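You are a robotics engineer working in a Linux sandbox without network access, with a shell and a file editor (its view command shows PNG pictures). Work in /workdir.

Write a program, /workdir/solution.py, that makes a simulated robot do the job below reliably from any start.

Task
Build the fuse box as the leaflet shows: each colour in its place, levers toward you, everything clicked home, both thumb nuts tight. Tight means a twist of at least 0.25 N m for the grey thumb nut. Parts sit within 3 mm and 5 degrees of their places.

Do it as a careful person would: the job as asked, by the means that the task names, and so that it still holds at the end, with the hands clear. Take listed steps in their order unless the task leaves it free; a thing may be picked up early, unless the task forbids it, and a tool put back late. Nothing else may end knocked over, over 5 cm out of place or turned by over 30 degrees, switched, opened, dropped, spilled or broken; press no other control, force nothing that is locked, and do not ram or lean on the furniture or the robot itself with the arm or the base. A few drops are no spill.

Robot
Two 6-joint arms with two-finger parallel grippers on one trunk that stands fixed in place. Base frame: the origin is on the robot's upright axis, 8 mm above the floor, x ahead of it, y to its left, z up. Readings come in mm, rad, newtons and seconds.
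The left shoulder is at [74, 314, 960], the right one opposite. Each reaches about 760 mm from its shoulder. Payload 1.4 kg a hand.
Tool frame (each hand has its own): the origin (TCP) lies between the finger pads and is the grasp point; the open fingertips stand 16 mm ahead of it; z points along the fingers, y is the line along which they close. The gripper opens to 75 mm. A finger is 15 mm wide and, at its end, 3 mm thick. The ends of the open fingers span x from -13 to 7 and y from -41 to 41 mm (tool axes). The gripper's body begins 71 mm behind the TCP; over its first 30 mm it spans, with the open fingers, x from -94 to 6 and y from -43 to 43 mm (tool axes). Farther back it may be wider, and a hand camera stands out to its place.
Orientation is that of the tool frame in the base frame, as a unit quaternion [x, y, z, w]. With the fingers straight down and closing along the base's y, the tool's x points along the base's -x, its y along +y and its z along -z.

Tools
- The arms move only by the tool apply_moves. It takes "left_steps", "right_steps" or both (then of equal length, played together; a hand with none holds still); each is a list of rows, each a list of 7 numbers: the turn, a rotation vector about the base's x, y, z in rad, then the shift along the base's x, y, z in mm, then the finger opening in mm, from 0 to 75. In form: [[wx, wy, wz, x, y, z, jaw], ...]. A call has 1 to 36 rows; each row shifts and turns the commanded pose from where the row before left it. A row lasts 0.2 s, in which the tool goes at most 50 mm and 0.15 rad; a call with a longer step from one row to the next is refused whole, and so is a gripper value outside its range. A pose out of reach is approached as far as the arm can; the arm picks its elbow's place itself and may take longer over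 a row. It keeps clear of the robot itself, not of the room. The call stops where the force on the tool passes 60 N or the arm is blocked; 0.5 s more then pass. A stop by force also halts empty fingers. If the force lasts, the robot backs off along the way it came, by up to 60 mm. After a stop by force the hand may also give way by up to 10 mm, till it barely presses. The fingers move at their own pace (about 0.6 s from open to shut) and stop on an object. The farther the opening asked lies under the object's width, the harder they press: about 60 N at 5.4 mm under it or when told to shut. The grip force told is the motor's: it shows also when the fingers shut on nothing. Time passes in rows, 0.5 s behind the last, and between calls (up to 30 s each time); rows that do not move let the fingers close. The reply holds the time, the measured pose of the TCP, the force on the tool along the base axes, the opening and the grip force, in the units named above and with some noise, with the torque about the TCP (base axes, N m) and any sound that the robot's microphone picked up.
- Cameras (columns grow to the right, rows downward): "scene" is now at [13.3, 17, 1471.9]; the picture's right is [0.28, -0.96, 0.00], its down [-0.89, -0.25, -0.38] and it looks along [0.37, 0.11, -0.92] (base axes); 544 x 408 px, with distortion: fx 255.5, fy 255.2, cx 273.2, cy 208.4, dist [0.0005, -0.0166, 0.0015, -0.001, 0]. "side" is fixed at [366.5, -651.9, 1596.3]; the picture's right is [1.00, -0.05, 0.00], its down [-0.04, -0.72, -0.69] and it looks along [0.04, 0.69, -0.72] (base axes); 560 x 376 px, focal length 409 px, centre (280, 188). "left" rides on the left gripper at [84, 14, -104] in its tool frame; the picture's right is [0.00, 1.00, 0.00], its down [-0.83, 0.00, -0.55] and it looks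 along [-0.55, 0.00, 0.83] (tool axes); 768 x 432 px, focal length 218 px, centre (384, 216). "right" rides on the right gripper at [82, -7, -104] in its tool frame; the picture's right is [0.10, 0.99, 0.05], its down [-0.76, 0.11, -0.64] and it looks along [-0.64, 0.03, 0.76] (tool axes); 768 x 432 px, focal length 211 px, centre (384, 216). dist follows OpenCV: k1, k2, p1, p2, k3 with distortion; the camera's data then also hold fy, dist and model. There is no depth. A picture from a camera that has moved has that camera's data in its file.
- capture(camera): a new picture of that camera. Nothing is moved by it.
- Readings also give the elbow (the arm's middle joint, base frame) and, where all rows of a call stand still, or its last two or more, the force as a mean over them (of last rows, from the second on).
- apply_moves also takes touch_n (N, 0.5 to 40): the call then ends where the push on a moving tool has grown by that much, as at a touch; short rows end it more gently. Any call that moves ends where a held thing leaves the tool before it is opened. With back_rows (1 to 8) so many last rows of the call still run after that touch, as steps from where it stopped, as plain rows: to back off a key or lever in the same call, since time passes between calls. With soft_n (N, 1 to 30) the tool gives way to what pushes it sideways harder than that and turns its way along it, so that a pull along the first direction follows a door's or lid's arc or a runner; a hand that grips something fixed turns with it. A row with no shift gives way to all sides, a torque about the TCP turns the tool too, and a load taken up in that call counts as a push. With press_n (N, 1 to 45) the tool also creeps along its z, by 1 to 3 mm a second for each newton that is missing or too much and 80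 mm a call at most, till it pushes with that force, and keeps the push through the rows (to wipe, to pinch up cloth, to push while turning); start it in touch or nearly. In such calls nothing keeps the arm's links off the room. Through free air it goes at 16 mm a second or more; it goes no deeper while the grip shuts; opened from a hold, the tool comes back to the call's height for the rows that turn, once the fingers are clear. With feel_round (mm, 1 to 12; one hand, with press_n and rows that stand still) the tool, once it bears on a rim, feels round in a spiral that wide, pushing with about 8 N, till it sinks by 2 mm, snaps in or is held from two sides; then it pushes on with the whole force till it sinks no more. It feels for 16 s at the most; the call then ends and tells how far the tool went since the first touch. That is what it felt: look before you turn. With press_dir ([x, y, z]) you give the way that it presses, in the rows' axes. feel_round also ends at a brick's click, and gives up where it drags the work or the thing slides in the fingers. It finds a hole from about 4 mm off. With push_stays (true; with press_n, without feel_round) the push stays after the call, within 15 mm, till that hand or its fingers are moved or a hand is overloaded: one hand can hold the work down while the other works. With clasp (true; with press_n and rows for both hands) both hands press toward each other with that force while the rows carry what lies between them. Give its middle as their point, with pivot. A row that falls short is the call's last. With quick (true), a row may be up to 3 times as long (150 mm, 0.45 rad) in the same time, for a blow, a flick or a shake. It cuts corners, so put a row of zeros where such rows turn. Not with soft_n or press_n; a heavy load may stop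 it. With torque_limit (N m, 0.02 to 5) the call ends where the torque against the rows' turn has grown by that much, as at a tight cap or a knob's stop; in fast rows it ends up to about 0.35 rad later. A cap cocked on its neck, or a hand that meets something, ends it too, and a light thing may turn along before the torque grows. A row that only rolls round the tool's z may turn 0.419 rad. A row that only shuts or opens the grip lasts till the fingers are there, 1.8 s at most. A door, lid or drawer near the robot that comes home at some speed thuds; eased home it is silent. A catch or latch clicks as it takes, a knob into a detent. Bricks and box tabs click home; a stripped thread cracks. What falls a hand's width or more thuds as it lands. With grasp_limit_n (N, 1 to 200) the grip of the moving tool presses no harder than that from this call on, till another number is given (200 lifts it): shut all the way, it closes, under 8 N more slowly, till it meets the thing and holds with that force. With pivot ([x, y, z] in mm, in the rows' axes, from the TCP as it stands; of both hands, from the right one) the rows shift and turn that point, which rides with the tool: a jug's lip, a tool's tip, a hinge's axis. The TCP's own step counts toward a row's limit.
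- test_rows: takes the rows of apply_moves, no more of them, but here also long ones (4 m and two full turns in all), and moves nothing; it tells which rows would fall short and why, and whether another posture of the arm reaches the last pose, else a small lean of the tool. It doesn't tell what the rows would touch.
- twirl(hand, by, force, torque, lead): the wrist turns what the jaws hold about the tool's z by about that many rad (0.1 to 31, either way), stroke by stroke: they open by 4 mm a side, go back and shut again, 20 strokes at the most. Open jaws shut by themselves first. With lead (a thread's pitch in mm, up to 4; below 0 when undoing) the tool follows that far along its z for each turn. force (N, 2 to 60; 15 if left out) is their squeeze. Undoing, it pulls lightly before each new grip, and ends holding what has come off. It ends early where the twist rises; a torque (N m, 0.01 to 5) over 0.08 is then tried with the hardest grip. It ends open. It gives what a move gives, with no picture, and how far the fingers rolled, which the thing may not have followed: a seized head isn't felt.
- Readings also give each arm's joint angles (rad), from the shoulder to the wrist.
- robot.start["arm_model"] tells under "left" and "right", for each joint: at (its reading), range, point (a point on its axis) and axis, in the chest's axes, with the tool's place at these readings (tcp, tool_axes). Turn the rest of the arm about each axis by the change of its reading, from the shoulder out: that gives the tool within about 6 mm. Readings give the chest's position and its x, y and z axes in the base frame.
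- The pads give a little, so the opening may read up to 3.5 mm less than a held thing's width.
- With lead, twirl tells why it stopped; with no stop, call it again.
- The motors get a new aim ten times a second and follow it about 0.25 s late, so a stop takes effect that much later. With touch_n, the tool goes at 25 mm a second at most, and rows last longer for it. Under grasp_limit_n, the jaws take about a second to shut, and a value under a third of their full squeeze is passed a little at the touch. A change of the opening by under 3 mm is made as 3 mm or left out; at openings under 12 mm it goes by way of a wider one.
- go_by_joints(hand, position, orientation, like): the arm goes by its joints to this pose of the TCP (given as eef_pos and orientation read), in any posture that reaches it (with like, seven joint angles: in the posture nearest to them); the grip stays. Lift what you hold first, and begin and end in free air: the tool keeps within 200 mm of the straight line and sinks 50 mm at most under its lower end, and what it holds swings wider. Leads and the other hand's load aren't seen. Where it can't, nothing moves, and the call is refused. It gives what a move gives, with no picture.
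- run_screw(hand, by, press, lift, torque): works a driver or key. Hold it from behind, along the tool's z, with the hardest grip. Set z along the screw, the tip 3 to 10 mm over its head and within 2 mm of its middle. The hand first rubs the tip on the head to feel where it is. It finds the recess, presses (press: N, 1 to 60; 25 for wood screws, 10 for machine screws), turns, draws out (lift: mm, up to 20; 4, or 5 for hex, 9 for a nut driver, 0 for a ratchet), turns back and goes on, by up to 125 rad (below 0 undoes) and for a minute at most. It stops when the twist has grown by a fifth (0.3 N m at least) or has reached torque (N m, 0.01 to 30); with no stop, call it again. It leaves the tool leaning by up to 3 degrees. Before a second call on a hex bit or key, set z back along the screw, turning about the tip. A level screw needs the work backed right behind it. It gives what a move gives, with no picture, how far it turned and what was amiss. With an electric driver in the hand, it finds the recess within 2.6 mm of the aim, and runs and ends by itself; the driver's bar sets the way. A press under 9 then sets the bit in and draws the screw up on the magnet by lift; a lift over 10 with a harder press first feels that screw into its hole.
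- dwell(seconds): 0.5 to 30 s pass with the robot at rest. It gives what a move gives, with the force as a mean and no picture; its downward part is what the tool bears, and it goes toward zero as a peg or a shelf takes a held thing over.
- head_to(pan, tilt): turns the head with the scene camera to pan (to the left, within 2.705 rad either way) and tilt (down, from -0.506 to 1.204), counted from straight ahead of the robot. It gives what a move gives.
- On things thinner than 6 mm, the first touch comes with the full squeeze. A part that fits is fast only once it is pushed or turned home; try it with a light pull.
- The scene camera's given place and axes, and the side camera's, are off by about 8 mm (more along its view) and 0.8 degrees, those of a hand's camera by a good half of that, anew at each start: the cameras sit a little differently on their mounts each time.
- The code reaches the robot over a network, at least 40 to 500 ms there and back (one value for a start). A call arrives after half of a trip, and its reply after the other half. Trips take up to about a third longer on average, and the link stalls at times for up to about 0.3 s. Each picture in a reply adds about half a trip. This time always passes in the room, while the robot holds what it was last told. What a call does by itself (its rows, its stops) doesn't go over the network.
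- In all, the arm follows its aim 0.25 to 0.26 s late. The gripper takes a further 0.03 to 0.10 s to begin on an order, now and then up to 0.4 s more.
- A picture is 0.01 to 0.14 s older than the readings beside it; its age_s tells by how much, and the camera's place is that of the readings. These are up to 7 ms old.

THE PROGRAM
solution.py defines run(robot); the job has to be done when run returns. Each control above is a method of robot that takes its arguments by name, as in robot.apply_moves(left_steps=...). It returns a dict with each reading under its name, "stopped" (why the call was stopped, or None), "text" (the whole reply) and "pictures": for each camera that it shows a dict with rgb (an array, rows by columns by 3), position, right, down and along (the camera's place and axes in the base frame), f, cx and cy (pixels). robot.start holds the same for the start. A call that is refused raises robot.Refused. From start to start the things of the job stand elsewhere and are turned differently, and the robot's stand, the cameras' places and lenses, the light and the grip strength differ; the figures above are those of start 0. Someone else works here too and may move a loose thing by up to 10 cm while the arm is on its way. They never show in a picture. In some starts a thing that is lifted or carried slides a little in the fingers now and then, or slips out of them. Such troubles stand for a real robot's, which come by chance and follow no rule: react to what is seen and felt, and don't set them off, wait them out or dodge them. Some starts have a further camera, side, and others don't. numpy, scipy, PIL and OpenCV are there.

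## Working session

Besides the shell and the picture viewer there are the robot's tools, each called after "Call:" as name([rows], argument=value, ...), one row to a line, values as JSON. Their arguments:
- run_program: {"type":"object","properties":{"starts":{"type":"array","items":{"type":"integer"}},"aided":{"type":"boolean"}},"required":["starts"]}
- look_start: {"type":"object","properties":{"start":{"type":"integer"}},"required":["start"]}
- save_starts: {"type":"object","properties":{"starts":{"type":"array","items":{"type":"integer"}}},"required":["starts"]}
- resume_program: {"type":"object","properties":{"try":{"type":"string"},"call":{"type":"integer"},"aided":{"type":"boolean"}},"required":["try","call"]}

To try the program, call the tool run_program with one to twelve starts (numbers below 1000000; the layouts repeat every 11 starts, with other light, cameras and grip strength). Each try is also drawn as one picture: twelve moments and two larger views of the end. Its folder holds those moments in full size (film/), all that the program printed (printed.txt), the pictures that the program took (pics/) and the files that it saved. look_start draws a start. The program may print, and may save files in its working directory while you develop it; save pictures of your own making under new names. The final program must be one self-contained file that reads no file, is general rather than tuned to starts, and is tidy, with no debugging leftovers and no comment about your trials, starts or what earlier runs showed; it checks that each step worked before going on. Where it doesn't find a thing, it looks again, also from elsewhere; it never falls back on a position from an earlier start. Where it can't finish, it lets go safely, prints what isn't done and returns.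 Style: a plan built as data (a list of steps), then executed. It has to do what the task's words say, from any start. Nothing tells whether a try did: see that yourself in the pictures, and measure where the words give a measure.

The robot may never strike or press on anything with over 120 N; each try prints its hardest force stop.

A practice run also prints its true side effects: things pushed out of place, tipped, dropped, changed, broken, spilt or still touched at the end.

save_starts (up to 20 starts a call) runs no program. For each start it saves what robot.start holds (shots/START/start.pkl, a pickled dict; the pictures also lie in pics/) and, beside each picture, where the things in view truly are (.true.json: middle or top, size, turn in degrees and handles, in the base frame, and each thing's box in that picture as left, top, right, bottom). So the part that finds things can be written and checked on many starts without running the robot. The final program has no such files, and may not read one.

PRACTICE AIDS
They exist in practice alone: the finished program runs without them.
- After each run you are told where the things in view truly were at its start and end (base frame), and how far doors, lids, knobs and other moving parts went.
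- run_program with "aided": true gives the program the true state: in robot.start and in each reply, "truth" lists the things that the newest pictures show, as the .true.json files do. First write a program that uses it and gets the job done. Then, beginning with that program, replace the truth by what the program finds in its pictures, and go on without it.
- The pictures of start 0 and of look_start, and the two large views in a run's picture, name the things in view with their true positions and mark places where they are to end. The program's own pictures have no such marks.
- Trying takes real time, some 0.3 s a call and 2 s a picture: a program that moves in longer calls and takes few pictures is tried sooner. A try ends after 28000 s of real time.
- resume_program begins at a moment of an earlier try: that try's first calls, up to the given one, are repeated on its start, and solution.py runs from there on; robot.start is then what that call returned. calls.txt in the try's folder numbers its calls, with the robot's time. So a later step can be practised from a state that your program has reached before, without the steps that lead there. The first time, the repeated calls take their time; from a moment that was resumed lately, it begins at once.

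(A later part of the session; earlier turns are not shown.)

View /workdir/v/a.png

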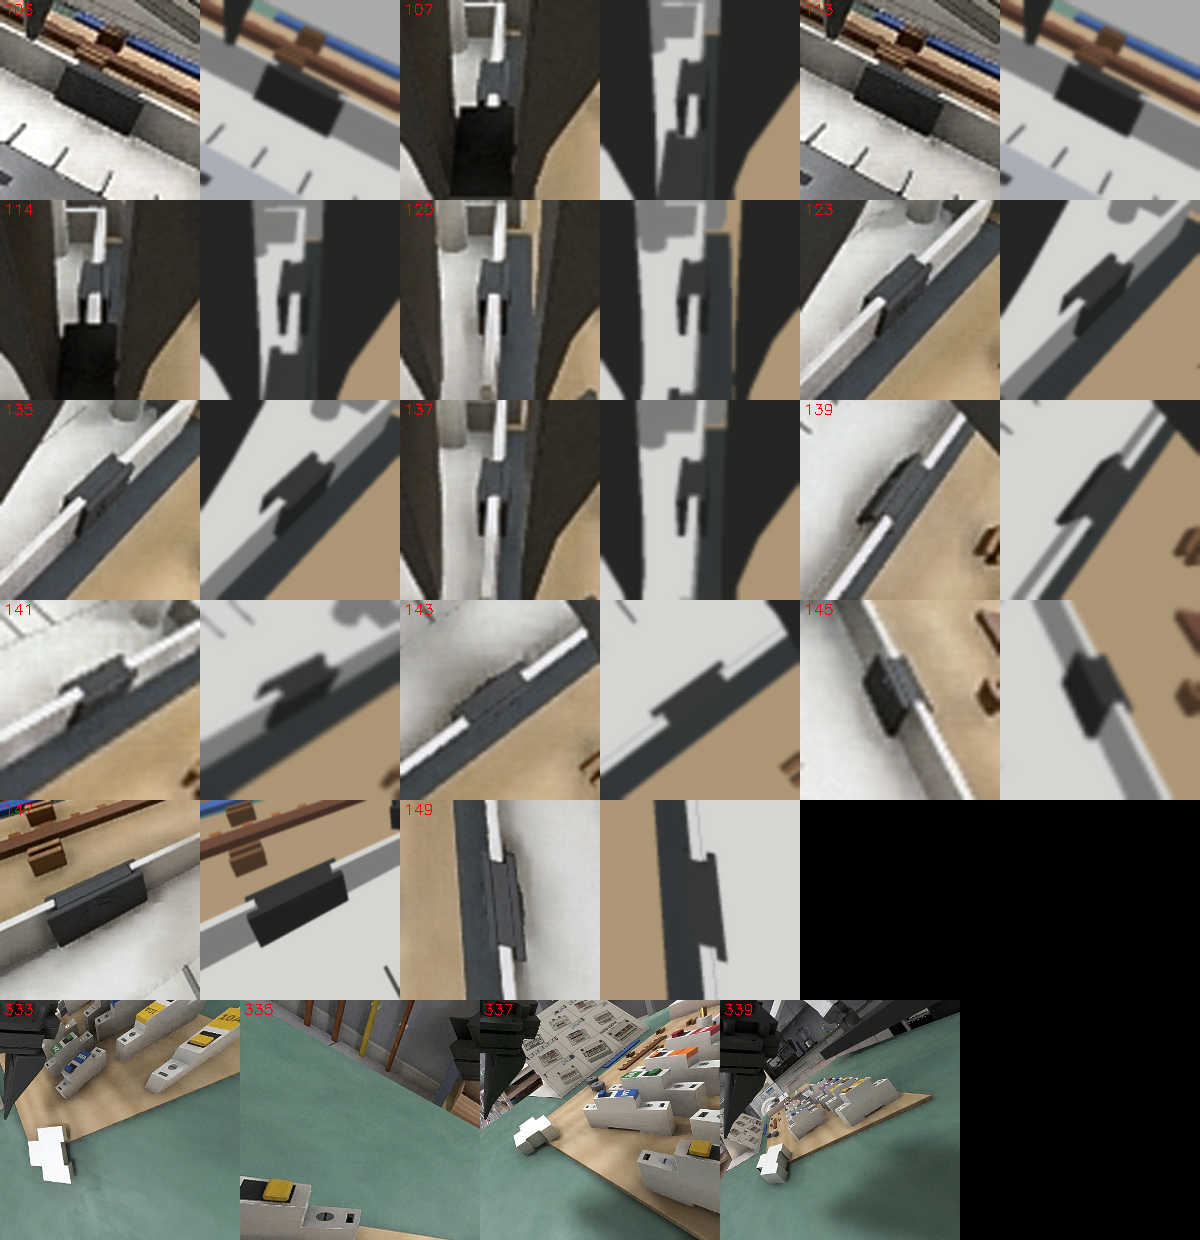

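```bash
cd /workdir && wc src/* && cat src/a_head.py src/e_arm.py src/i_move.py
```

```text
    20    140    847 src/a_head.py
   159    783   5993 src/b_geom.py
    81    519   3845 src/c2_kinds.py
   132    952   6640 src/c_models.py
   237   1578  13207 src/d_see.py
    79    612   4033 src/e_arm.py
   268   2002  16246 src/f_find.py
   299   1585  14075 src/g_world.py
   480   3291  26248 src/h_plan.py
   317   1963  17024 src/i_move.py
   490   2666  25233 src/j_work.py
    51    320   2393 src/k_job.py
  2613  16411 135784 total
"""Builds the fuse box shown on the leaflet with a two-armed robot.

Every thing is known as a solid model.  Models are drawn as a camera would see them and fitted
to the edges in its pictures, which gives the things' poses and corrects the arms' own readings.
The job is a list of steps (PLAN).  For each step a route of grasps is searched that brings the
part from where it lies to its place; the route is carried out by sight and touch, and checked.

Lengths are in mm.  A pose is a 4 x 4 matrix in the robot's base frame.
"""
import itertools
from contextlib import contextmanager, nullcontext, suppress
from dataclasses import dataclass
from functools import cache, cached_property

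import cv2
import numpy as np
from scipy.ndimage import gaussian_filter
from scipy.spatial.distance import cdist
from scipy.spatial.transform import Rotation


# --------------------------------------------------------------------------------------------
# The arms' geometry
# --------------------------------------------------------------------------------------------

SIDES = ('left', 'right')
ROOT = {'left': np.array([60, 300, 959.9]), 'right': np.array([60, -300, 959.9])}
UPPER, FORE, BEND, LINK = 264.0, np.hypot(60, 245), np.arctan2(60, 245), 74.0
WRIST = np.array([-44.0, 0.0, -166.3])      # the wrist's centre in the tool frame
LOWEST = np.array([-2.58, -1.535, 0.035, -1.535, 0.035, -2.059])
HIGHEST = np.array([2.58, 2.059, 3.054, 1.535, 3.106, 2.059])
GIVE = np.array([0.17, 0.16, 0.15, 2.5, 4.5, 4.5]) * DEG      # how far each motor yields to 1 N m
RESERVE = 10.0      # of the reach stays unused, because a straight arm strays from its readings
STRETCHED = np.array([0, 1.0, 1.2, 0.6, 1.57, 0])     # a usual posture at work


def dot(a, b):
    return (a * b).sum(-1)


def joints(side, T, bends=0):
    """The joint angles for tool poses, and how far (about mm) these lie within the arm's reach."""
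    x, z = T[..., :3, 0], T[..., :3, 2]
    wrist = T[..., :3, 3] + T[..., :3, :3] @ WRIST - ROOT[side]
    out = unit(wrist * [1, 1, 0])
    lean = np.arctan2(dot(z, out), z[..., 2]) % (2 * np.pi)
    r, h = dot(wrist, out) - 20 - LINK * np.sin(lean), wrist[..., 2] - LINK * np.cos(lean)
    elbow = np.arccos(np.clip((r * r + h * h - UPPER ** 2 - FORE ** 2) / (2 * UPPER * FORE), -1, 1))
    shoulder = np.arctan2(r, h) - np.arctan2(FORE * np.sin(elbow), UPPER + FORE * np.cos(elbow))
    hinge = np.cos(lean)[..., None] * out - np.sin(lean)[..., None] * UP
    q = np.stack([np.arctan2(out[..., 1], out[..., 0]), shoulder, elbow + BEND, lean - shoulder - elbow - BEND,
                  np.arccos(np.clip(dot(z, np.cross(UP, out)), -1, 1)),
                  np.arctan2(dot(np.cross(hinge, x), z), dot(hinge, x))], -1) - bends
    return q, np.minimum(UPPER + FORE - RESERVE - np.hypot(r, h), 150 * np.minimum(q - LOWEST, HIGHEST - q).min(-1))


def linkage(side, q):
    """For joint angles: the tool's pose, and a point on each joint's axis and that axis."""
    q = np.moveaxis(np.asarray(q, float), -1, 0)[..., None]
    out = np.concatenate([np.cos(q[0]), np.sin(q[0]), 0 * q[0]], -1)
    across = np.cross(UP, out)

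    def toward(angle):
        return np.sin(angle) * out + np.cos(angle) * UP

    lean = q[1] + q[2] + q[3]
    shoulder = ROOT[side] + 20 * out
    elbow = shoulder + UPPER * toward(q[1])
    fore = elbow + FORE * toward(q[1] + q[2] - BEND)
    wrist = fore + LINK * toward(lean)
    hinge = toward(lean + np.pi / 2)
    z = np.sin(q[4]) * toward(lean) + np.cos(q[4]) * across
    x = np.cos(q[5]) * hinge + np.sin(q[5]) * np.cross(z, hinge)
    T = np.zeros(out.shape[:-1] + (4, 4))
    T[..., :3, :3], T[..., 3, 3] = np.stack([x, np.cross(z, x), z], -1), 1
    T[..., :3, 3] = wrist - T[..., :3, :3] @ WRIST
    points = np.stack([ROOT[side] + 0 * out, shoulder, elbow, fore, wrist, wrist], -2)
    return T, points, np.stack([UP + 0 * out, across, across, across, hinge, z], -2)


def torques(side, q):
    """About the torque of the arm's own weight on each joint, in N m."""
    T, points, axes = linkage(side, q)
    masses = [(1.2, 1, points[1:3].mean(0)), (0.9, 2, points[2:4].mean(0)), (0.5, 3, points[3:5].mean(0)),
              (0.75, 5, apply(T, [-40, 0, -105]))]
    return sum(dot(axes, np.cross(centre - points, -UP)) * kg * 0.00981 * (np.arange(6) <= last)
               for kg, last, centre in masses)


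def leverage(side, q, point):
    """The torque on each joint (N m) for 1 N along each axis, at a point of the tool."""
    T, points, axes = linkage(side, q)
    return np.cross(axes, apply(T, point) - points) / 1000


def braced(side, aim, force, point):
    """The aim with which the arm stays where it is under a force at a point of the tool."""
    q = joints(side, shift(-0.3 * force * UP) @ aim)[0]
    return linkage(side, np.clip(q - GIVE * (leverage(side, q, point) @ force), LOWEST + 0.01, HIGHEST - 0.01))[0]


# --------------------------------------------------------------------------------------------
# Moving and looking
# --------------------------------------------------------------------------------------------

TOUCH = 5.5     # N; an upward force over this is more than the joints' friction
DETOURS = [(0, 0), (60, 0), (0, 60), (60, 60), (120, 0), (0, 120), (120, 60)]   # toward the arm's root, away from the other hand


class Setback(Exception):
    """An action did not work out; the step looks again and tries anew."""


def between(A, B, mm, degrees=6.0):
    """Poses on the straight way from A to B, at most so far apart."""
    distance, angle = apart(A, B)
    count = int(max(distance / mm, angle / degrees)) + 1
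    return [nudge(A, gap(A, B) * (k + 1) / count) for k in range(count)]


def swing(side, a, b, mm=42.0, degrees=7.8):
    """Poses on the way from one set of joint angles to another, at most so far apart."""
    poses = linkage(side, np.linspace(a, b, 21))[0]
    distance, angle = np.max([apart(A, B) for A, B in zip(poses, poses[1:])], axis=0) * 20
    return list(linkage(side, np.linspace(a, b, int(max(distance / mm, angle / degrees)) + 2)[1:])[0])


class Crew:
    """The robot's two hands at work in the world."""

    def __init__(self, robot):
        self.robot, self.world = robot, World(robot.start)
        self.hands = list(self.world.hands.values())
        self.snaps = 0

    def other(self, hand):
        return self.hands[hand is self.hands[0]]

    def play(self, hand, aims, rest=1, slack=14, **options):
        """Leads the hand through these aims, which are poses as the arm reads them."""
        aims = [hand.aim, *aims]
        aims += aims[-1:] * rest
        rows = [[*np.roll(gap(A, B), 3).tolist(), float(hand.jaw)] for A, B in zip(aims, aims[1:])]
        for first in range(0, len(rows), 36):
            hand.aim = aims[min(first + 36, len(rows))]
            self.send(hand, rows[first:first + 36], **options)
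            if apart(hand.reached, hand.aim)[0] > slack + 2.5 * abs(hand.force[2]):
                self.send(hand, [[0] * 6 + rows[-1][6:]] * 3)
                hand.aim = hand.reached
                raise Setback(f'the {hand.side} arm fell short')
        if np.linalg.norm(hand.force) < TOUCH:      # the robot's own sum of all rows drifts
            hand.aim = nudge(hand.aim, 0.15 * gap(hand.aim, hand.reached))

    def send(self, hand, rows, **options):
        reply = self.robot.apply_moves(**{hand.side + '_steps': rows}, **options)
        self.snaps += any(word in reply['text'].partition('heard')[2] for word in ('snap', 'click'))
        for each in self.hands:
            each.read(reply)
            if reply['stopped']:
                each.aim = each.reached
        if reply['stopped']:
            raise Setback(reply['stopped'].partition(';')[0])

    def open(self, hand, width, **options):
        hand.jaw = min(width, 75.0)
        self.play(hand, [], rest=2, **options)

    def aim_for(self, hand, T):
        """The aim that brings the tool truly to a pose, or as near to it as the arm reaches."""
        for _ in range(60):
            q, margin = hand.reach(T)
            if margin > 1:
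                return linkage(hand.side, q)[0]
            if (q > LOWEST + 0.01).all() and (q < HIGHEST - 0.01).all():
                T = shift(-3 * unit((apply(T, WRIST) - ROOT[hand.side]) * [1, 1, 0])) @ T
            else:
                q = np.clip(q, LOWEST + 0.03, HIGHEST - 0.03)
                T = nudge(T, gap(T, linkage(hand.side, q + hand.arm.bends(q))[0] @ hand.rel) * [0, 0, 0, 0.3, 0.3, 0.3])
        raise Setback('a pose is out of reach')

    def aimed_pose(self, hand):
        """Where the tool would truly be if it were at its aim."""
        q = joints(hand.side, hand.aim)[0]
        return linkage(hand.side, q + hand.arm.bends(q))[0] @ hand.rel

    def straight(self, hand, A, B, pace):
        aims = [self.aim_for(hand, T) for T in [A] + between(A, B, pace)]
        return [T for a, b in zip(aims, aims[1:]) for T in between(a, b, 40)]

    def line(self, hand, T, pace=20.0, **options):
        return self.play(hand, self.straight(hand, self.aimed_pose(hand), T, pace), **options)

    def step(self, hand, vector, pace=20.0, **options):
        return self.line(hand, shift(vector) @ self.aimed_pose(hand), pace, **options)

    def settle(self, hand, T, tolerance, points=None, tries=8):
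        """Corrects the aim till the points (tool frame) are where this pose has them.  Returns their miss."""
        points = np.array([[0, -15, TIP], [0, 15, TIP]]) if points is None else points
        for attempt in range(tries + 1):
            miss = np.linalg.norm((apply(T, points) - apply(hand.pose, points)) * [1, 1, 0.5], axis=1).max()
            if miss < tolerance * (1 + 0.05 * attempt) or attempt == tries or self.held_up(hand):
                return miss
            self.line(hand, nudge(self.aimed_pose(hand), gap(hand.pose, T) * (0.9 if miss > 2 else 0.65)))

    def held_up(self, hand):
        """Whether something keeps the hand from its aim."""
        return hand.force[2] > TOUCH or np.linalg.norm(gap(hand.pose, self.aimed_pose(hand))[:2]) > 4

    def room_between(self, hand, poses, sunk=0.0):
        """For each pose of a hand, about its distance from the other arm, even if that sinks so far.

        The robot keeps its arms apart as it reads them, so that counts as well as where they truly are."""
        other = self.other(hand)
        true = [poses, np.array([other.pose, raised(other.pose, -sunk)])]
        read = [linkage(each.side, each.reach(T)[0])[0] for each, T in zip((hand, other), true)]
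        return np.min([least_gap(arm_balls(hand.side, A), arm_balls(other.side, B)) for A, B in (true, read)], axis=(0, 2))

    def free(self, hand, poses, relief):
        """Whether the hand, with what it holds, is well clear of everything at each pose."""
        poses, part = np.array(poses), self.world.held_by(hand)
        clear = np.isfinite(relief.cost(poses, hand.width, 3) + relief.cost(poses, max(hand.jaw, hand.width), 3))
        if part:
            clear &= relief.over(poses @ part.rel, skin(part.shape.solids, 12), 3).min(1) > 0
        return clear

    def clear_above(self, hand, T, relief):
        """The lowest pose over T at which the hand is well clear."""
        poses = [raised(T, height) for height in range(0, 200, 4)]
        return poses[np.argmax(np.r_[self.free(hand, poses, relief)[:-1], True])]

    def way_to(self, hand, T, relief, sunk=0.0):
        """Aims that take the hand to a pose that is well clear, over what is in the way and round the other arm."""
        start = self.aimed_pose(hand)
        lifted = self.clear_above(hand, start, relief)
        rooms = self.room_between(hand, np.array([lifted, T]), sunk)
        enough = min(rooms[0] - 3, max(rooms[1] - 3, -5), 14 + sunk / 2)

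        def detour(end, room, inward, aside, level):
            wrist = apply(end, WRIST)
            ways = unit(np.array([ROOT[hand.side] - wrist, wrist - apply(self.other(hand).pose, WRIST)]) * [1, 1, 0])
            return shift([inward, aside] @ ways * (room < 200) + max(level - end[2, 3], 0) * UP) @ end

        for sideways, extra in itertools.product(DETOURS, (-np.inf, 0, 25, 50, 80, 120, 170)):
            with suppress(Setback):
                level = max(lifted[2, 3], T[2, 3]) + extra
                A, B = (detour(end, room, *sideways, level) for end, room in zip((lifted, T), rooms))
                up = self.straight(hand, start, lifted, 25) + self.straight(hand, lifted, A, 25)
                a, b = (joints(hand.side, aim)[0] for aim in (up[-1], self.aim_for(hand, B)))
                way = swing(hand.side, a + hand.arm.bends(a), b + hand.arm.bends(b), 10, 4)
                way = np.array(between(lifted, A, 10) + way + between(B, T, 10)[:-1])
                if self.room_between(hand, way, sunk).min() > enough:
                    free = self.free(hand, raised(way, 2), relief)
                    if free[min(np.argmax(free), 4):].all():
                        return up + swing(hand.side, a, b) + self.straight(hand, B, T, 25)

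    def travel(self, hand, T, relief):
        aims = self.way_to(hand, T, relief)
        if not aims:
            raise Setback(f'there is no free way for the {hand.side} hand')
        self.play(hand, aims)

    def park(self, hand):
        T = facing(hand.side, [240, 520 * np.sign(ROOT[hand.side][1]), 970])
        if apart(hand.aim, T)[0] > 60:
            self.travel(hand, T, self.world.relief())

    def photo(self, hand):
        view = View(self.robot.capture(camera=hand.side)['pictures'][hand.side])
        view.develop(hand.gain, hand.palette)
        return view

    def look(self, hand, *things):
        """Takes a picture and corrects the estimates by it.  The things named may have slid."""
        view = self.photo(hand)
        self.world.enter(hand, view)
        for thing in things:
            self.world.catch_up(hand, view, thing)
        self.world.observe(hand, view)
        return view

    def examine(self, hand, part):
        """Looks at a part from near by, to make sure of where and which way round it is."""
        view = self.look(hand, part)
        view.own = [item for item in view.own if item[0] is not part.shape]
        search = Search([view], self.world, [part])
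        if part.shown >= 25:
            if not isinstance(part.parent, Hand) and (part.support < 0.12 or search.has_moved(part)):
                self.world.lose(part)
                raise Setback(f'the {part.kind} is not where it was')
            if not self.make_out(search, part):
                raise Setback(f'the {part.kind} is another way round')
        return view

    def make_out(self, search, part):
        """Adds what the views tell about which way round a part is.  Tells whether the estimate stands."""
        poses, odds = search.rivals(part)
        part.doubts = np.maximum(part.doubts + odds, -1)
        if part.doubts.max() < 0.02:
            return True
        self.world.put(part, poses[part.doubts.argmax()], part.parent, spread(1.0, 40 / part.shape.radius))
        part.doubts = np.array([-min(part.doubts.max(), 0.15)])
        return False

    def vantage(self, hand, target, distance, relief, toward=UP, unlike=()):
        """A tool pose whose camera sees the target from about this distance and direction, and its cost."""
        turns = np.array([turn('x', side) @ turn('y', -pitch) @ turn('z', roll) for side in (-50, -25, 0, 25, 50)
                          for pitch in range(-15, 61, 15) for roll in range(-105, 106, 30)])
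        rays = unit(np.array([[0, -0.3, 1], [-0.5, -0.25, 1], [0.5, -0.25, 1]]))
        factors = np.repeat([1, 1.25, 1.55, 1.9], len(rays))
        aims = apply(hand.camera.rel, np.tile(rays, (4, 1)) * distance * factors[:, None])
        poses = (facing(hand.side, target) @ turns[:, None] @ np.array([shift(-aim) for aim in aims])).reshape(-1, 4, 4)
        sight = (poses @ hand.camera.rel)[:, :3, 3] - target
        cost = 3 * np.tile(factors, len(turns)) - 4 * unit(sight) @ unit(toward) + reach_cost(hand, poses) * 2
        cost += 0.15 * abs(hand.reach(poses)[0] - hand.arm.q).max(1)
        for view in unlike:
            cost += 2.5 * np.exp(-(np.linalg.norm(unit(sight) - unit(view.pose[:3, 3] - target), axis=1) / 0.5) ** 2)
        some = np.argsort(cost)[:min(600, np.isfinite(cost).sum())]
        line = target + unit(sight[some])[:, None] * np.arange(25, 150, 8)[:, None]
        cost[some] += 4 * (relief.over(np.eye(4)[None], line.reshape(-1, 3), 0).reshape(len(some), -1).min(1) < 0)
        for centre, radius in zip(apply(self.other(hand).pose, BALLS[2:, :3]), BALLS[2:, 3]):
            cost[some] += 2 * (np.linalg.norm(line - centre, axis=2).min(1) < 0.8 * radius)
        return poses[some], cost[some]

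    def look_at(self, hand, target, distance, blind=False, **wishes):
        """Brings the camera before a target.  `blind`: keeps over the height that any part may have."""
        self.go_before(hand, target, distance, blind, **wishes)
        return self.look(hand)

    def go_before(self, hand, target, distance, blind=False, **wishes):
        world = self.world
        poses, cost = self.vantage(hand, target, distance, world.relief(), **wishes)
        extra = [(Shape([block(600, 330, (0, blind), 'unknown')]), world.board.pose)] if blind else []
        extra += [(part.shape, part.pose) for part in [world.held_by(self.other(hand))] if part]
        relief = world.relief(extra=extra)
        if not world.held_by(hand):
            hand.jaw = 15.0
        room = self.room_between(hand, poses, 25)
        cost += relief.cost(poses, 15, 4) + np.where(room > 32, 40 / np.maximum(room, 32), np.inf)
        for k in np.argsort(cost)[:min(40, np.isfinite(cost).sum()):8]:
            aims = self.way_to(hand, poses[k], relief, 25)
            if aims:
                return self.play(hand, aims)
        raise Setback('there is no place to look from')

    def find_kit(self):
        """Finds the box roughly with the head's camera."""
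        world = self.world
        for pan in (None, 0, -0.4, 0.4):
            if pan is not None:
                self.robot.head_to(pan=pan, tilt=1.1)
            view = View(self.robot.capture(camera='scene')['pictures']['scene'])
            likeness, T = find_base(view, world.kit_shapes(), shift(480, 0, 748) @ turn('z', -90), 360, range(-40, 41, 4))
            if likeness > 0.45:
                world.put(world.board, T, None, spread(0, 0))
                world.put(world.base, T, world.board, spread(0, 0))
                return world.doubt()
        raise Setback('the box is not in sight')

    def tour(self, hand):
        """The spots that a hand looks at in a survey, with distances and directions."""
        k = -np.sign(ROOT[hand.side][1])
        spots = [(0, 0, 330, 0.3, -0.6), (0, 0, 280, 0.9, 0), (0, 0, 280, -0.3, -0.6), (70, 190, 250, 0, 0),
                 (230, 130, 260, -0.3, -0.1), (380, 130, 260, 0.5, -0.2), (400, -30, 260, 0.4, -0.2),
                 (300, -40, 250, 0, -0.7), (200, -70, 250, -0.2, 0)]
        board = self.world.board.pose
        return [(apply(board, [k * x, y, 10]), distance, board[:3, :3] @ [k * a, b, 1]) for x, y, distance, a, b in spots]

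    def survey(self):
        """Learns the arms' errors, the kit's size and colours, and where the parts lie."""
        world, taken = self.world, []
        for hand in self.hands:
            home = facing(hand.side, [240, 520 * np.sign(ROOT[hand.side][1]), 970])
            self.play(hand, swing(hand.side, joints(hand.side, hand.aim)[0], joints(hand.side, home)[0]))
        self.find_kit()
        for hand in self.hands:
            for number, (target, distance, toward) in enumerate(self.tour(hand)):
                self.go_before(hand, target, distance, 95 if number else 130, toward=toward)
                view = self.photo(hand)
                world.enter(hand, view)
                if number == 0 or number < 3 and not world.base.seen:
                    world.assume(hand, world.base, find_base(view, world.kit_shapes(), world.base.pose, 90, range(-9, 10, 3))[1])
                world.observe(hand, view)
                taken.append((hand, hand.width, view))
            self.park(hand)
            hand.gain, hand.palette = learn_colours([view for each, _, view in taken if each is hand], world.items())
        world.doubt()
        for hand, width, view in taken:
            parked = hand.arm.q
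            view.develop(hand.gain, hand.palette)
            hand.open_to(width)
            world.enter(hand, view)
            world.observe(hand, view)
            hand.arm.read(parked)
        world.fix_scale()
        search = Search([view for *_, view in taken], world)
        search.explain(world.items()[:-1])
        T, support = search.settle(Shape(leaflet_model(208, 'white')), world.scenery()[-1][1], (12, 12, 8, 5, 3))
        if support > 0.15:
            world.leaflet_rel = inv(world.board.pose) @ T
        self.spot(search, world.parts)

    def spot(self, search, parts):
        """Finds these parts in the search's views.  Devices that lie on their side are told apart last."""
        world = self.world
        for lying in (False, True):
            for part in parts:
                kind = KINDS[part.kind]
                if part.rel is not None:
                    continue
                search.explain(world.items())
                rests = kind.rests[:1] if part.kind in ROW and not lying else kind.rests
                T = search.find(part, rests, kind.paints + ('white',) * (lying and part.kind in ROW), 0.35 if lying else 0.45)
                if T is not None:
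                    world.put(part, T, world.board, spread(1.0, 40 / part.shape.radius))
                    part.doubts = np.array([kind.unlikeliness(T) - kind.unlikeliness(T @ A) for A in kind.look_alikes])
                    self.make_out(search, part)
```

```bash
cd /workdir && cat src/j_work.py
```

```text
# --------------------------------------------------------------------------------------------
# Handling parts
# --------------------------------------------------------------------------------------------

IN_HAND = np.array([0.8, 0.15, 0.8, 0.7 * DEG, 1.5 * DEG, 0.7 * DEG])    # how a part may shift when it is gripped
LIGHT_PUSH, FIRM_PUSH, HARD_PUSH = 5.0, 18.0, 48.0      # N
SNUG, TIGHT = 0.18, 0.42        # N m
HOLD_POINTS = [(x, -68, 42.9) for x in (-100, -50, 0, 50, 100)]     # on the cover
PATIENCE = 5        # setbacks in one step
DITHER = [(0, 0), (0, 0), (1, 0), (-1, 0), (0, 1), (0, -1), (1.7, 1), (-1.7, -1), (1.7, -1), (-1.7, 1)]


class Fitter(Crew):
    def __init__(self, robot):
        super().__init__(robot)
        self.fitted = {}

    def seat(self, step):
        """The place for a step's part, counted from the base or from the fitted part that bears it."""
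        place = np.array(step.place) * self.world.scale
        for part, done in self.fitted.items():
            if done.kind == step.on:
                return part.pose @ shift(place - np.array(done.place) * self.world.scale)
        return self.world.base.pose @ shift(place)

    def nearest_hand(self, point):
        free = [hand for hand in self.hands if not self.world.held_by(hand)]
        return min(free, key=lambda hand: np.linalg.norm(point - ROOT[hand.side]))

    def seek(self, parts):
        """Looks for lost parts: where they were last, then all over the table."""
        world, views = self.world, []
        rounds = [[(self.nearest_hand(p), np.r_[p[:2], world.ground(p)[0]], distance, UP) for distance in (240, 280, 280, 320)]
                  for p in (part.last_place for part in parts) if p is not None]
        rounds += [[(hand, *spot) for spot in self.tour(hand)] for hand in self.hands]
        for spots in rounds:
            for hand, target, distance, toward in spots:
                self.park(self.other(hand))
                views.append(self.look_at(hand, target, distance, 95, toward=toward, unlike=views))
            self.spot(Search(views, world), parts)
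            if all(part.rel is not None for part in parts):
                return

    def take(self, hand, part, grasp):
        """Shuts the fingers on a part and makes it the hand's.  The pads centre it and square it up."""
        world, grasps = self.world, grasps_of(part.kind, self.world.scale)
        G, width = grasps.poses[grasp], grasps.widths[grasp]
        self.open(hand, 0, grasp_limit_n=20 if grasps.by_teeth[grasp] else 200)
        if not width - 4.5 < hand.width < width + 5 or hand.width < 0.8:
            missed = f'the fingers shut to {hand.width:.1f} mm, not {width:.1f} mm'
            self.open(hand, max(width, hand.width) + 9)
            if not isinstance(part.parent, Hand):
                world.lose(part)
            raise Setback(missed)
        off = gap(shift(PAD_MIDDLE), inv(hand.pose) @ part.pose @ G @ shift(PAD_MIDDLE)) * [1, 0, 1, 0, 1, 0]
        pads = hand.pose @ shift(PAD_MIDDLE)
        world.put(part, pads @ twist(off) @ shift(-PAD_MIDDLE) @ inv(G), hand, IN_HAND, pads)
        part.grasp, part.grip_width = grasp, hand.width

    def pick(self, part, leg):
        world, hand, grasps = self.world, leg.hand, grasps_of(part.kind, self.world.scale)
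        self.park(self.other(hand))
        world.put(part, leg.pose, part.parent, spread(1.5, 60 / part.shape.radius, 0.4))
        relief, opening = world.relief(), grasps.askew(part.pose, leg.skew)[1][leg.grasp]

        def tool():
            return off_ground(world, *grasps.askew(part.pose, leg.skew))[leg.grasp]

        hand.jaw = opening
        hand.open_to(opening)
        height = self.clear_above(hand, raised(tool(), 16), relief)[2, 3] - tool()[2, 3]
        self.travel(hand, raised(tool(), height), relief)
        views = [self.examine(hand, part)]
        for side in (1, -1):
            if part.doubts.max() > -0.3:
                self.go_before(hand, part.centre, 170, toward=side * part.pose[:3, 2] * [1, 1, 0] + 0.7 * UP, unlike=views)
                views.append(self.examine(hand, part))
        if len(views) > 1:
            hand.jaw = opening
            self.travel(hand, raised(tool(), height), relief)
            self.look(hand)
        self.settle(hand, raised(tool(), height - 6), 1.0)
        self.look(hand)
        self.settle(hand, raised(tool(), height - 6), 1.0)
        self.step(hand, (6 - height) * UP, 8)
        self.look(hand)
        if self.settle(hand, tool(), 0.8, tries=3) > 2.5:
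            raise Setback(f'the fingers do not get round the {part.kind}')
        if grasps.by_teeth[leg.grasp]:
            self.step(hand, 3.5 * part.pose[:3, 2] - 2.5 * UP, 2)
        self.take(hand, part, leg.grasp)
        self.step(hand, 3 * UP, 3)
        self.line(hand, self.clear_above(hand, self.aimed_pose(hand), world.relief()), 12)
        self.check_grip(hand)
        self.examine(hand, part)

    def drag(self, part, leg):
        """Sets the shut fingertips lightly on a part and slides it along."""
        world, hand, relief = self.world, leg.hand, self.world.relief()
        self.park(self.other(hand))
        self.open(hand, 0)
        world.put(part, leg.pose, world.board, spread(2, 80 / part.shape.radius, 0.15))
        tip = lowest_tip(leg.tool)

        def tool(height):
            moved = apply(part.pose @ inv(leg.pose) @ leg.tool - leg.tool, tip)
            return shift(moved * [1, 1, 0] + height * UP) @ leg.tool

        self.travel(hand, self.clear_above(hand, tool(16), relief), relief)
        self.examine(hand, part)
        self.line(hand, tool(4), 8)
        self.look(hand)
        self.settle(hand, tool(2), 1.0, [tip], 4)
        loads = [braced(hand.side, hand.aim, share * LIGHT_PUSH * UP, tip) for share in np.linspace(0, 1, 5)]
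        way = self.straight(hand, raised(self.aimed_pose(hand), -2), shift(leg.way) @ tool(0), 7)
        loads += [braced(hand.side, aim, LIGHT_PUSH * (UP - 0.3 * unit(leg.way)), tip) for aim in way]
        self.play(hand, loads, rest=2, slack=30)
        self.play(hand, between(hand.aim, way[-1], 4, 1), slack=30)
        world.put(part, shift(leg.way) @ part.pose, world.board, spread(4, 5, 0.1))
        self.line(hand, self.clear_above(hand, raised(self.aimed_pose(hand), 16), world.relief()), 6)
        self.examine(hand, part)

    def check_grip(self, hand):
        part = self.world.held_by(hand)
        if part and hand.width < min(0.8 + part.grip_width / 4, part.grip_width - 0.8):
            self.world.lose(part)
            raise Setback(f'the {part.kind} has slipped out')

    def check_hold(self, hand, part, *things):
        """Sees how the part sits in the fingers."""
        self.check_grip(hand)
        self.world.loosen(part, IN_HAND * 0.5, hand.pose @ shift(PAD_MIDDLE))
        self.look(hand, part, *things)

    def let_go(self, hand, part, parent, T):
        """Opens the fingers and lifts them.  The part is expected to come to rest at T."""
        self.open(hand, max(hand.width + 9, 15))
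        distance, angle = apart(part.pose, T)
        self.line(hand, raised(self.aimed_pose(hand), 10), 10)
        self.world.put(part, T, parent, spread(1 + distance / 3, 50 / part.shape.radius + angle / 2))
        self.line(hand, self.clear_above(hand, raised(self.aimed_pose(hand), 5), self.world.relief()), 10)
        self.look(hand, self.world.base, part)

    def lay(self, part, leg):
        world, hand, relief = self.world, part.parent, self.world.relief()
        self.park(self.other(hand))
        self.travel(hand, self.clear_above(hand, leg.pose @ inv(part.rel), relief), relief)
        self.check_hold(hand, part)
        self.settle(hand, raised(leg.pose @ inv(part.rel), 4), 1.5, apply(part.rel, part.shape.corners))
        self.lower(hand, (leg.pose @ inv(part.rel))[2, 3] - 0.7)
        self.ease(hand)
        self.let_go(hand, part, world.board, part.pose)

    def hand_over(self, part, leg):
        world, giver, taker, grasps = self.world, part.parent, leg.hand, grasps_of(part.kind, self.world.scale)
        G, relief = grasps.poses[leg.grasp], world.relief()
        self.park(taker)
        self.travel(giver, leg.pose @ inv(part.rel), relief)
        self.check_hold(giver, part)
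        taker.jaw = grasps.openings[leg.grasp] + 4
        self.travel(taker, part.pose @ G @ shift(0, 0, -60), relief)
        self.examine(taker, part)
        for back, tolerance in ((35, 3), (18, 1.2), (0, 0.8)):
            self.settle(taker, part.pose @ G @ shift(0, 0, -back), tolerance)
            self.look(taker)
        self.look(giver)
        self.settle(taker, part.pose @ G, 0.8)
        self.take(taker, part, leg.grasp)
        self.open(giver, giver.width + 12)
        self.line(giver, self.aimed_pose(giver) @ shift(0, 0, -50), 12)
        self.look(giver)
        self.park(giver)

    def fit(self, part, leg, step):
        """Lowers a held part into its place, a little to another side each time that it does not go in."""
        world, hand, relief, snaps = self.world, part.parent, self.world.relief(), self.snaps

        def tool(height, x=0.0, y=0.0):
            return self.seat(step) @ shift(x, y, height) @ leg.pose @ inv(part.rel)

        def align(T, tolerance, tries=8):
            self.settle(hand, T, tolerance, apply(part.rel, part.shape.corners), tries)

        def look(*things):
            for eye in eyes:
                self.look(eye, *things)

        def height():
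            corners = apply(part.rel, part.shape.corners)
            return np.percentile((apply(hand.pose, corners) - apply(tool(0), corners))[:, 2], 70)

        self.park(self.other(hand))
        self.travel(hand, self.clear_above(hand, tool(step.entry, step.aside), relief), relief)
        self.jog(0.5)
        self.check_hold(hand, part, world.base)
        for level in np.arange(step.entry + 2, height() + 12, 16)[::-1]:
            align(tool(min(level, max(height(), step.entry + 2)), step.aside), 1.8, 3)
        vain_pushes = 0
        for x, y in DITHER:
            eyes = self.watch(hand, part) + [hand]
            for tolerance in (1.0, 0.6):
                look()
                align(tool(step.entry, x + step.aside / 10, y), tolerance)
            self.lower(hand, tool(step.release)[2, 3])
            if height() > step.release + step.proud:
                self.rub(hand, part)
                self.lower(hand, tool(step.release)[2, 3])
            world.loosen(part, IN_HAND, hand.pose @ shift(PAD_MIDDLE))
            look()
            if height() < step.release + 4.5:
                self.park(self.other(hand))
                force = min(HARD_PUSH, 4 / abs(leverage(hand.side, hand.arm.q, PAD_MIDDLE)[3:, 2]).max())
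                if not step.snaps or self.snaps > snaps or self.press(hand, force, PAD_MIDDLE):
                    break
                vain_pushes += 1
                if force < 0.9 * HARD_PUSH or vain_pushes == 3:
                    break
            self.step(hand, (tool(max(step.entry + 1, height() + 3))[2, 3] - self.aimed_pose(hand)[2, 3]) * UP, 6)
            self.jog(1.0)
            self.check_hold(hand, part, world.base)
        else:
            self.lay(part, Route(world, part).put_down())
            raise Setback(f'the {part.kind} does not go into its place')
        self.ease(hand)
        self.let_go(hand, part, world.base, self.seat(step) @ shift(0, 0, step.thread) @ leg.pose)

        def home():
            return self.snaps > snaps if step.snaps else self.in_place(part, step)

        if step.push and not home():
            self.push_home(part, step)
        if not home():
            raise Setback(f'the {part.kind} is not home')

    def jog(self, size):
        """Allows for the box, and the cover on it, having been pushed a little."""
        for thing in [self.world.base, *(part for part in self.fitted if part.kind == 'cover')]:
            self.world.loosen(thing, spread(size, 0.4 * size, 0.1))

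    def in_place(self, part, step):
        """Whether a part is seen to sit in its place, or on the thread over it."""
        middle = shift(part.shape.middle)
        offs = [gap(self.seat(step) @ middle, part.pose @ twin @ middle) for twin in KINDS[part.kind].twins]
        off = min(offs, key=lambda off: np.linalg.norm(off[3:]))
        if step.thread:
            off[2], off[5] = max(off[2] - step.thread - 2, 0), 0
        return part.seen and np.linalg.norm(off[:3]) < 2.5 and np.linalg.norm(off[3:]) < (4.5 + step.thread) * DEG

    def watch(self, hand, part):
        """Brings the other hand's camera to see a held part from the side.  Lists that hand if it gets there."""
        watcher, top = self.other(hand), apply(part.pose, part.shape.high * UP)
        side = unit(np.cross(UP, hand.camera.pose[:3, 3] - hand.pose[:3, 3]))
        try:
            self.go_before(watcher, top, 190, toward=side * np.sign(side @ (ROOT[watcher.side] - top)) + UP)
        except Setback:
            return []
        return [watcher]

    def lower(self, hand, level):
        """Goes down in short steps till the tool is at a level, or touches something."""
        for _ in range(12):
            if hand.force[2] < TOUCH and hand.pose[2, 3] > level + 0.7:
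                self.step(hand, max(level - hand.pose[2, 3], -4) * UP, 2, rest=2)

    def rub(self, hand, part):
        """Circles and twists a part that bears lightly on a rim, so that it finds its way in."""
        start, centre = self.aimed_pose(hand), shift(part.centre)
        sizes, angles = np.sin(np.linspace(0, np.pi, 24)), np.arange(24) * 50 * DEG
        moves = [shift(2.8 * size * np.cos(a), 2.8 * size * np.sin(a), 0) @ turn('z', 1.2 * size * np.sin(0.6 * a))
                 for size, a in zip(sizes, angles)]
        self.play(hand, [self.aim_for(hand, centre @ move @ inv(centre) @ start) for move in moves], rest=2)
        self.jog(0.5)

    def touch(self, hands, thing, points, avoided=None):
        """Sets a hand's shut fingertips on one of some points of a thing, clear of the other hand's `avoided` poses."""
        world, relief, ways = self.world, self.world.relief(), []
        for hand, point in itertools.product(hands, points):
            poses = facing(hand.side, apply(thing.pose, point)) @ LEANS @ shift(0, 0, -TIP)
            cost = reach_cost(hand, poses) + relief.cost(raised(poses, 5), 0) + 8 * (1 + poses[:, 2, 2]) + abs(poses[:, 2, 1])
            if avoided is not None:
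                room = least_gap(arm_balls(hand.side, poses), arm_balls(self.other(hand).side, avoided)).min(1)
                cost += np.where(room > 35, 100 / np.maximum(room, 35), np.inf)
            ways.append((cost.min(), hand, inv(thing.pose) @ poses[np.argmin(cost)]))
        cost, hand, G = min(ways, key=lambda way: way[0])
        if not np.isfinite(cost):
            return None
        self.park(self.other(hand))
        self.open(hand, 0)
        high = self.clear_above(hand, thing.pose @ G, relief)
        height = high[2, 3] - (thing.pose @ G)[2, 3]
        self.travel(hand, high, relief)
        self.look(hand, world.base)
        self.settle(hand, raised(thing.pose @ G, height - 5), 1.0, [[0, 0, TIP]])
        self.step(hand, (5 - height) * UP, 4)
        self.lower(hand, hand.pose[2, 3] - 8)
        return hand

    def push_home(self, part, step):
        """Pushes a part down with shut fingertips."""
        world = self.world
        proud = part.centre[2] - apply(self.seat(step), part.shape.middle)[2]
        point = apply(inv(part.pose) @ raised(self.seat(step), proud), np.array(step.push) * world.scale)
        hand = self.touch(self.hands, part, [point])
        if hand:
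            self.press(hand, HARD_PUSH if step.snaps else FIRM_PUSH, [0, 0, TIP])
            self.step(hand, 25 * UP)
            world.put(part, raised(part.pose, -proud), world.base, spread(2, 2))
            self.look(hand, world.base)

    @contextmanager
    def pressing(self, hand, force, point):
        """Pushes straight down ever harder, till something snaps home or the force is reached, and later eases off."""
        snaps, start, load = self.snaps, hand.aim, np.zeros(3)
        out = unit((apply(hand.pose, WRIST) - ROOT[hand.side]) * [1, 1, 0])
        try:
            for _ in range(16):
                if self.snaps > snaps or hand.force[2] > force - 1.5:
                    break
                aside = hand.force * [1, 1, 0] - 0.75 * out * (out @ hand.force)    # friction shows most along the arm
                load += min(4.5, force - hand.force[2]) * UP - 0.6 * aside
                self.play(hand, between(hand.aim, braced(hand.side, start, load, point), 5, 2.5), rest=2)
            yield
        finally:
            self.play(hand, between(hand.aim, start, 8, 4), rest=2)

    def press(self, hand, force, point):
        snaps = self.snaps
        with self.pressing(hand, force, point):
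            return self.snaps > snaps

    def ease(self, hand):
        for _ in range(5):
            if hand.force[2] > 3:
                self.step(hand, 0.55 * hand.force[2] * UP, 6, rest=2)

    def longest_stroke(self, step, relief, opening):
        """The hand and grasp that turn a nut the farthest in one stroke, and the stroke's headings."""
        found, headings = [], np.arange(540, 0, -7.5)
        for hand, lean in itertools.product(self.hands, range(-20, 56, 5)):
            G = shift(0, 0, 13) @ turn('y', 180 - lean) @ shift(-PAD_MIDDLE)
            poses = self.seat(step) @ np.array([turn('z', heading) for heading in headings]) @ G
            cost = np.maximum(reach_cost(hand, poses), reach_cost(hand, raised(poses, 15))) + relief.cost(poses, opening)
            for count in range(4, 25):
                worst = np.lib.stride_tricks.sliding_window_view(cost, count).max(1)
                first = np.argmin(worst)
                found.append((worst[first] + 60 / count + abs(lean) / 50, hand, G, headings[first:first + count]))
        cost, *stroke = min(found, key=lambda stroke: stroke[0])
        if not np.isfinite(cost):
            raise Setback('no hand can turn the nut')
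        return stroke

    def tighten(self, part, step):
        """Screws a nut down while the other hand holds the box."""
        world, opening = self.world, 2 * part.shape.high[0] + 9
        hand, G, headings = self.longest_stroke(step, world.relief([part]), opening)
        cover = next(thing for thing in self.fitted if thing.kind == 'cover')

        def tool(heading):
            return self.seat(step) @ turn('z', heading) @ G

        stroke = np.array([raised(tool(heading), height) for heading in headings for height in (0, 50)])
        helper = self.touch([self.other(hand)], cover, np.array(HOLD_POINTS) * world.scale, stroke)
        if not helper:
            self.park(self.other(hand))
        with self.pressing(helper, FIRM_PUSH, [0, 0, TIP]) if helper else nullcontext():
            hand.jaw = opening
            self.travel(hand, self.clear_above(hand, raised(tool(headings[0]), 20), world.relief()), world.relief())
            self.look(hand, world.base)
            self.settle(hand, raised(tool(headings[0]), 18), 1.5, [PAD_MIDDLE], 3)
            self.line(hand, tool(headings[0]), 8)
            tight = any(self.turn_nut(hand, part, tool, headings, turned > 8 * 360)
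                        for turned in np.arange(0, 11 * 360, np.ptp(headings)))
            self.line(hand, self.clear_above(hand, raised(self.aimed_pose(hand), 20), world.relief()), 10)
            self.park(hand)
        if not tight:
            if (part.pose - self.seat(step))[2, 3] > step.thread - 1:
                world.put(part, part.pose, world.board, spread(1, 3))     # it has not caught, and can be lifted off
            raise Setback('the nut does not get tight')

    def turn_nut(self, hand, part, tool, headings, overdue):
        """One stroke with a grip that slips before the thread is hurt, and a hard one if the nut is snug."""
        opening = hand.jaw

        def swivel(headings, **options):
            return self.play(hand, [self.aim_for(hand, tool(heading)) for heading in headings], **options)

        def grip(force):
            self.world.loosen(part, spread(0.2, 0.3, 3), part.pose)
            self.jog(0.3)
            self.look(hand)
            self.settle(hand, tool(headings[0]), 1.5, [PAD_MIDDLE], 2)
            self.open(hand, 0, grasp_limit_n=force)
            if hand.width < opening / 2:
                self.world.lose(part)
                raise Setback('the nut has come off')

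        def go_back():
            self.open(hand, opening)
            at = np.argmin([apart(tool(heading), hand.pose)[1] for heading in headings])
            aims = [self.aim_for(hand, tool(heading)) for heading in headings[at::-1]]
            self.play(hand, between(hand.aim, aims[0], 20) + aims[1:])

        grip(18)
        snug = swivel(headings, torque_limit=SNUG + 0.04)['stopped'] or hand.torque[2] > SNUG or overdue
        print('nut', hand.torque, hand.force.round(), hand.width, snug, _fmt(inv(tool(0)) @ part.pose), _fmt(self.world.base.rel))
        go_back()
        if not snug:
            return False
        grip(200)
        twists = [0.0]
        for heading in np.arange(headings[0], headings[-1], -2.0)[1:]:
            swivel([heading], rest=2)
            twists.append(hand.torque[2])
            if np.mean(twists[-2:]) >= TIGHT or len(twists) > 8 and max(twists[-3:]) < SNUG - 0.04:
                break
        print('final', twists)
        if np.mean(twists[-2:]) < TIGHT:
            go_back()
            return False
        swivel([heading + 2])
        self.open(hand, opening)
        return True

    def bring(self, step):
        """Takes a part of the step's kind from where it lies to its place.  Tells whether that has worked."""
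        actions = {'drag': self.drag, 'pick': self.pick, 'lay': self.lay, 'pass': self.hand_over,
                   'fit': lambda part, leg: self.fit(part, leg, step)}
        shunned, part, leg, placed, setbacks = [], None, None, False, 0
        for _ in range(80):
            try:
                if placed:
                    if step.thread:
                        self.tighten(part, step)
                    self.fitted[part] = step
                    return True
                if leg and leg.then and sits_well(self.world, part):
                    leg = leg.then
                else:
                    part, leg = self.choose(step, shunned)
                if leg.action == 'pick' and part.kind == step.kind:
                    shunned.append((leg.hand, leg.grasp))
                actions[leg.action](part, leg)
                placed = leg.action == 'fit'
            except Setback as trouble:
                print(f'{step.kind}: {trouble}')
                leg, placed, setbacks = None, placed and part.parent is self.world.base, setbacks + 1
                if setbacks > PATIENCE:
                    break
        return False

    def choose(self, step, shunned):
        """The part that is easiest to bring, or one that is in its way, and its next leg."""
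        world, goal = self.world, raised(self.seat(step), step.release)
        for hand in self.hands:
            self.check_grip(hand)
            if part := world.held_by(hand):
                leg = part.kind == step.kind and Route(world, part, goal, shunned).next_leg()
                return part, leg or Route(world, part).put_down()
        loose = [part for part in world.parts if part not in self.fitted]
        wanted = [part for part in loose if part.kind == step.kind]
        if all(part.rel is None for part in wanted):
            self.seek(wanted)
        wanted = [part for part in wanted if part.rel is not None]
        others = [part for part in loose if part.rel is not None and part not in wanted]
        for part, route in itertools.product(wanted, [Route(world, other) for other in others if other.kind == step.hinders]):
            if route.hindered_by((part.shape, goal)) and (leg := route.next_leg()):
                return route.part, leg
        ways = [(part, leg) for part in wanted if (leg := Route(world, part, goal, shunned).next_leg())]
        if ways:
            return min(ways, key=lambda way: way[1].cost)
        for part in wanted:
            effort = {other: np.linalg.norm(other.centre - part.centre) + 2 * other.shape.radius for other in others}
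            for other in sorted(effort, key=effort.get):
                if effort[other] < 270 and (leg := Route(world, other).next_leg()):
                    return other, leg
            world.lose(part)
        raise Setback('no way to bring it is found' if wanted else 'it is not in sight')

    def withdraw(self):
        """Lays down what the hands hold, and takes them away from the work."""
        for hand in sorted(self.hands, key=lambda hand: not self.world.held_by(hand)):
            with suppress(Setback):
                self.check_grip(hand)
                if part := self.world.held_by(hand):
                    self.lay(part, Route(self.world, part).put_down())
            with suppress(Setback):
                self.open(hand, max(hand.width + 9, 15))
                self.park(hand)
```

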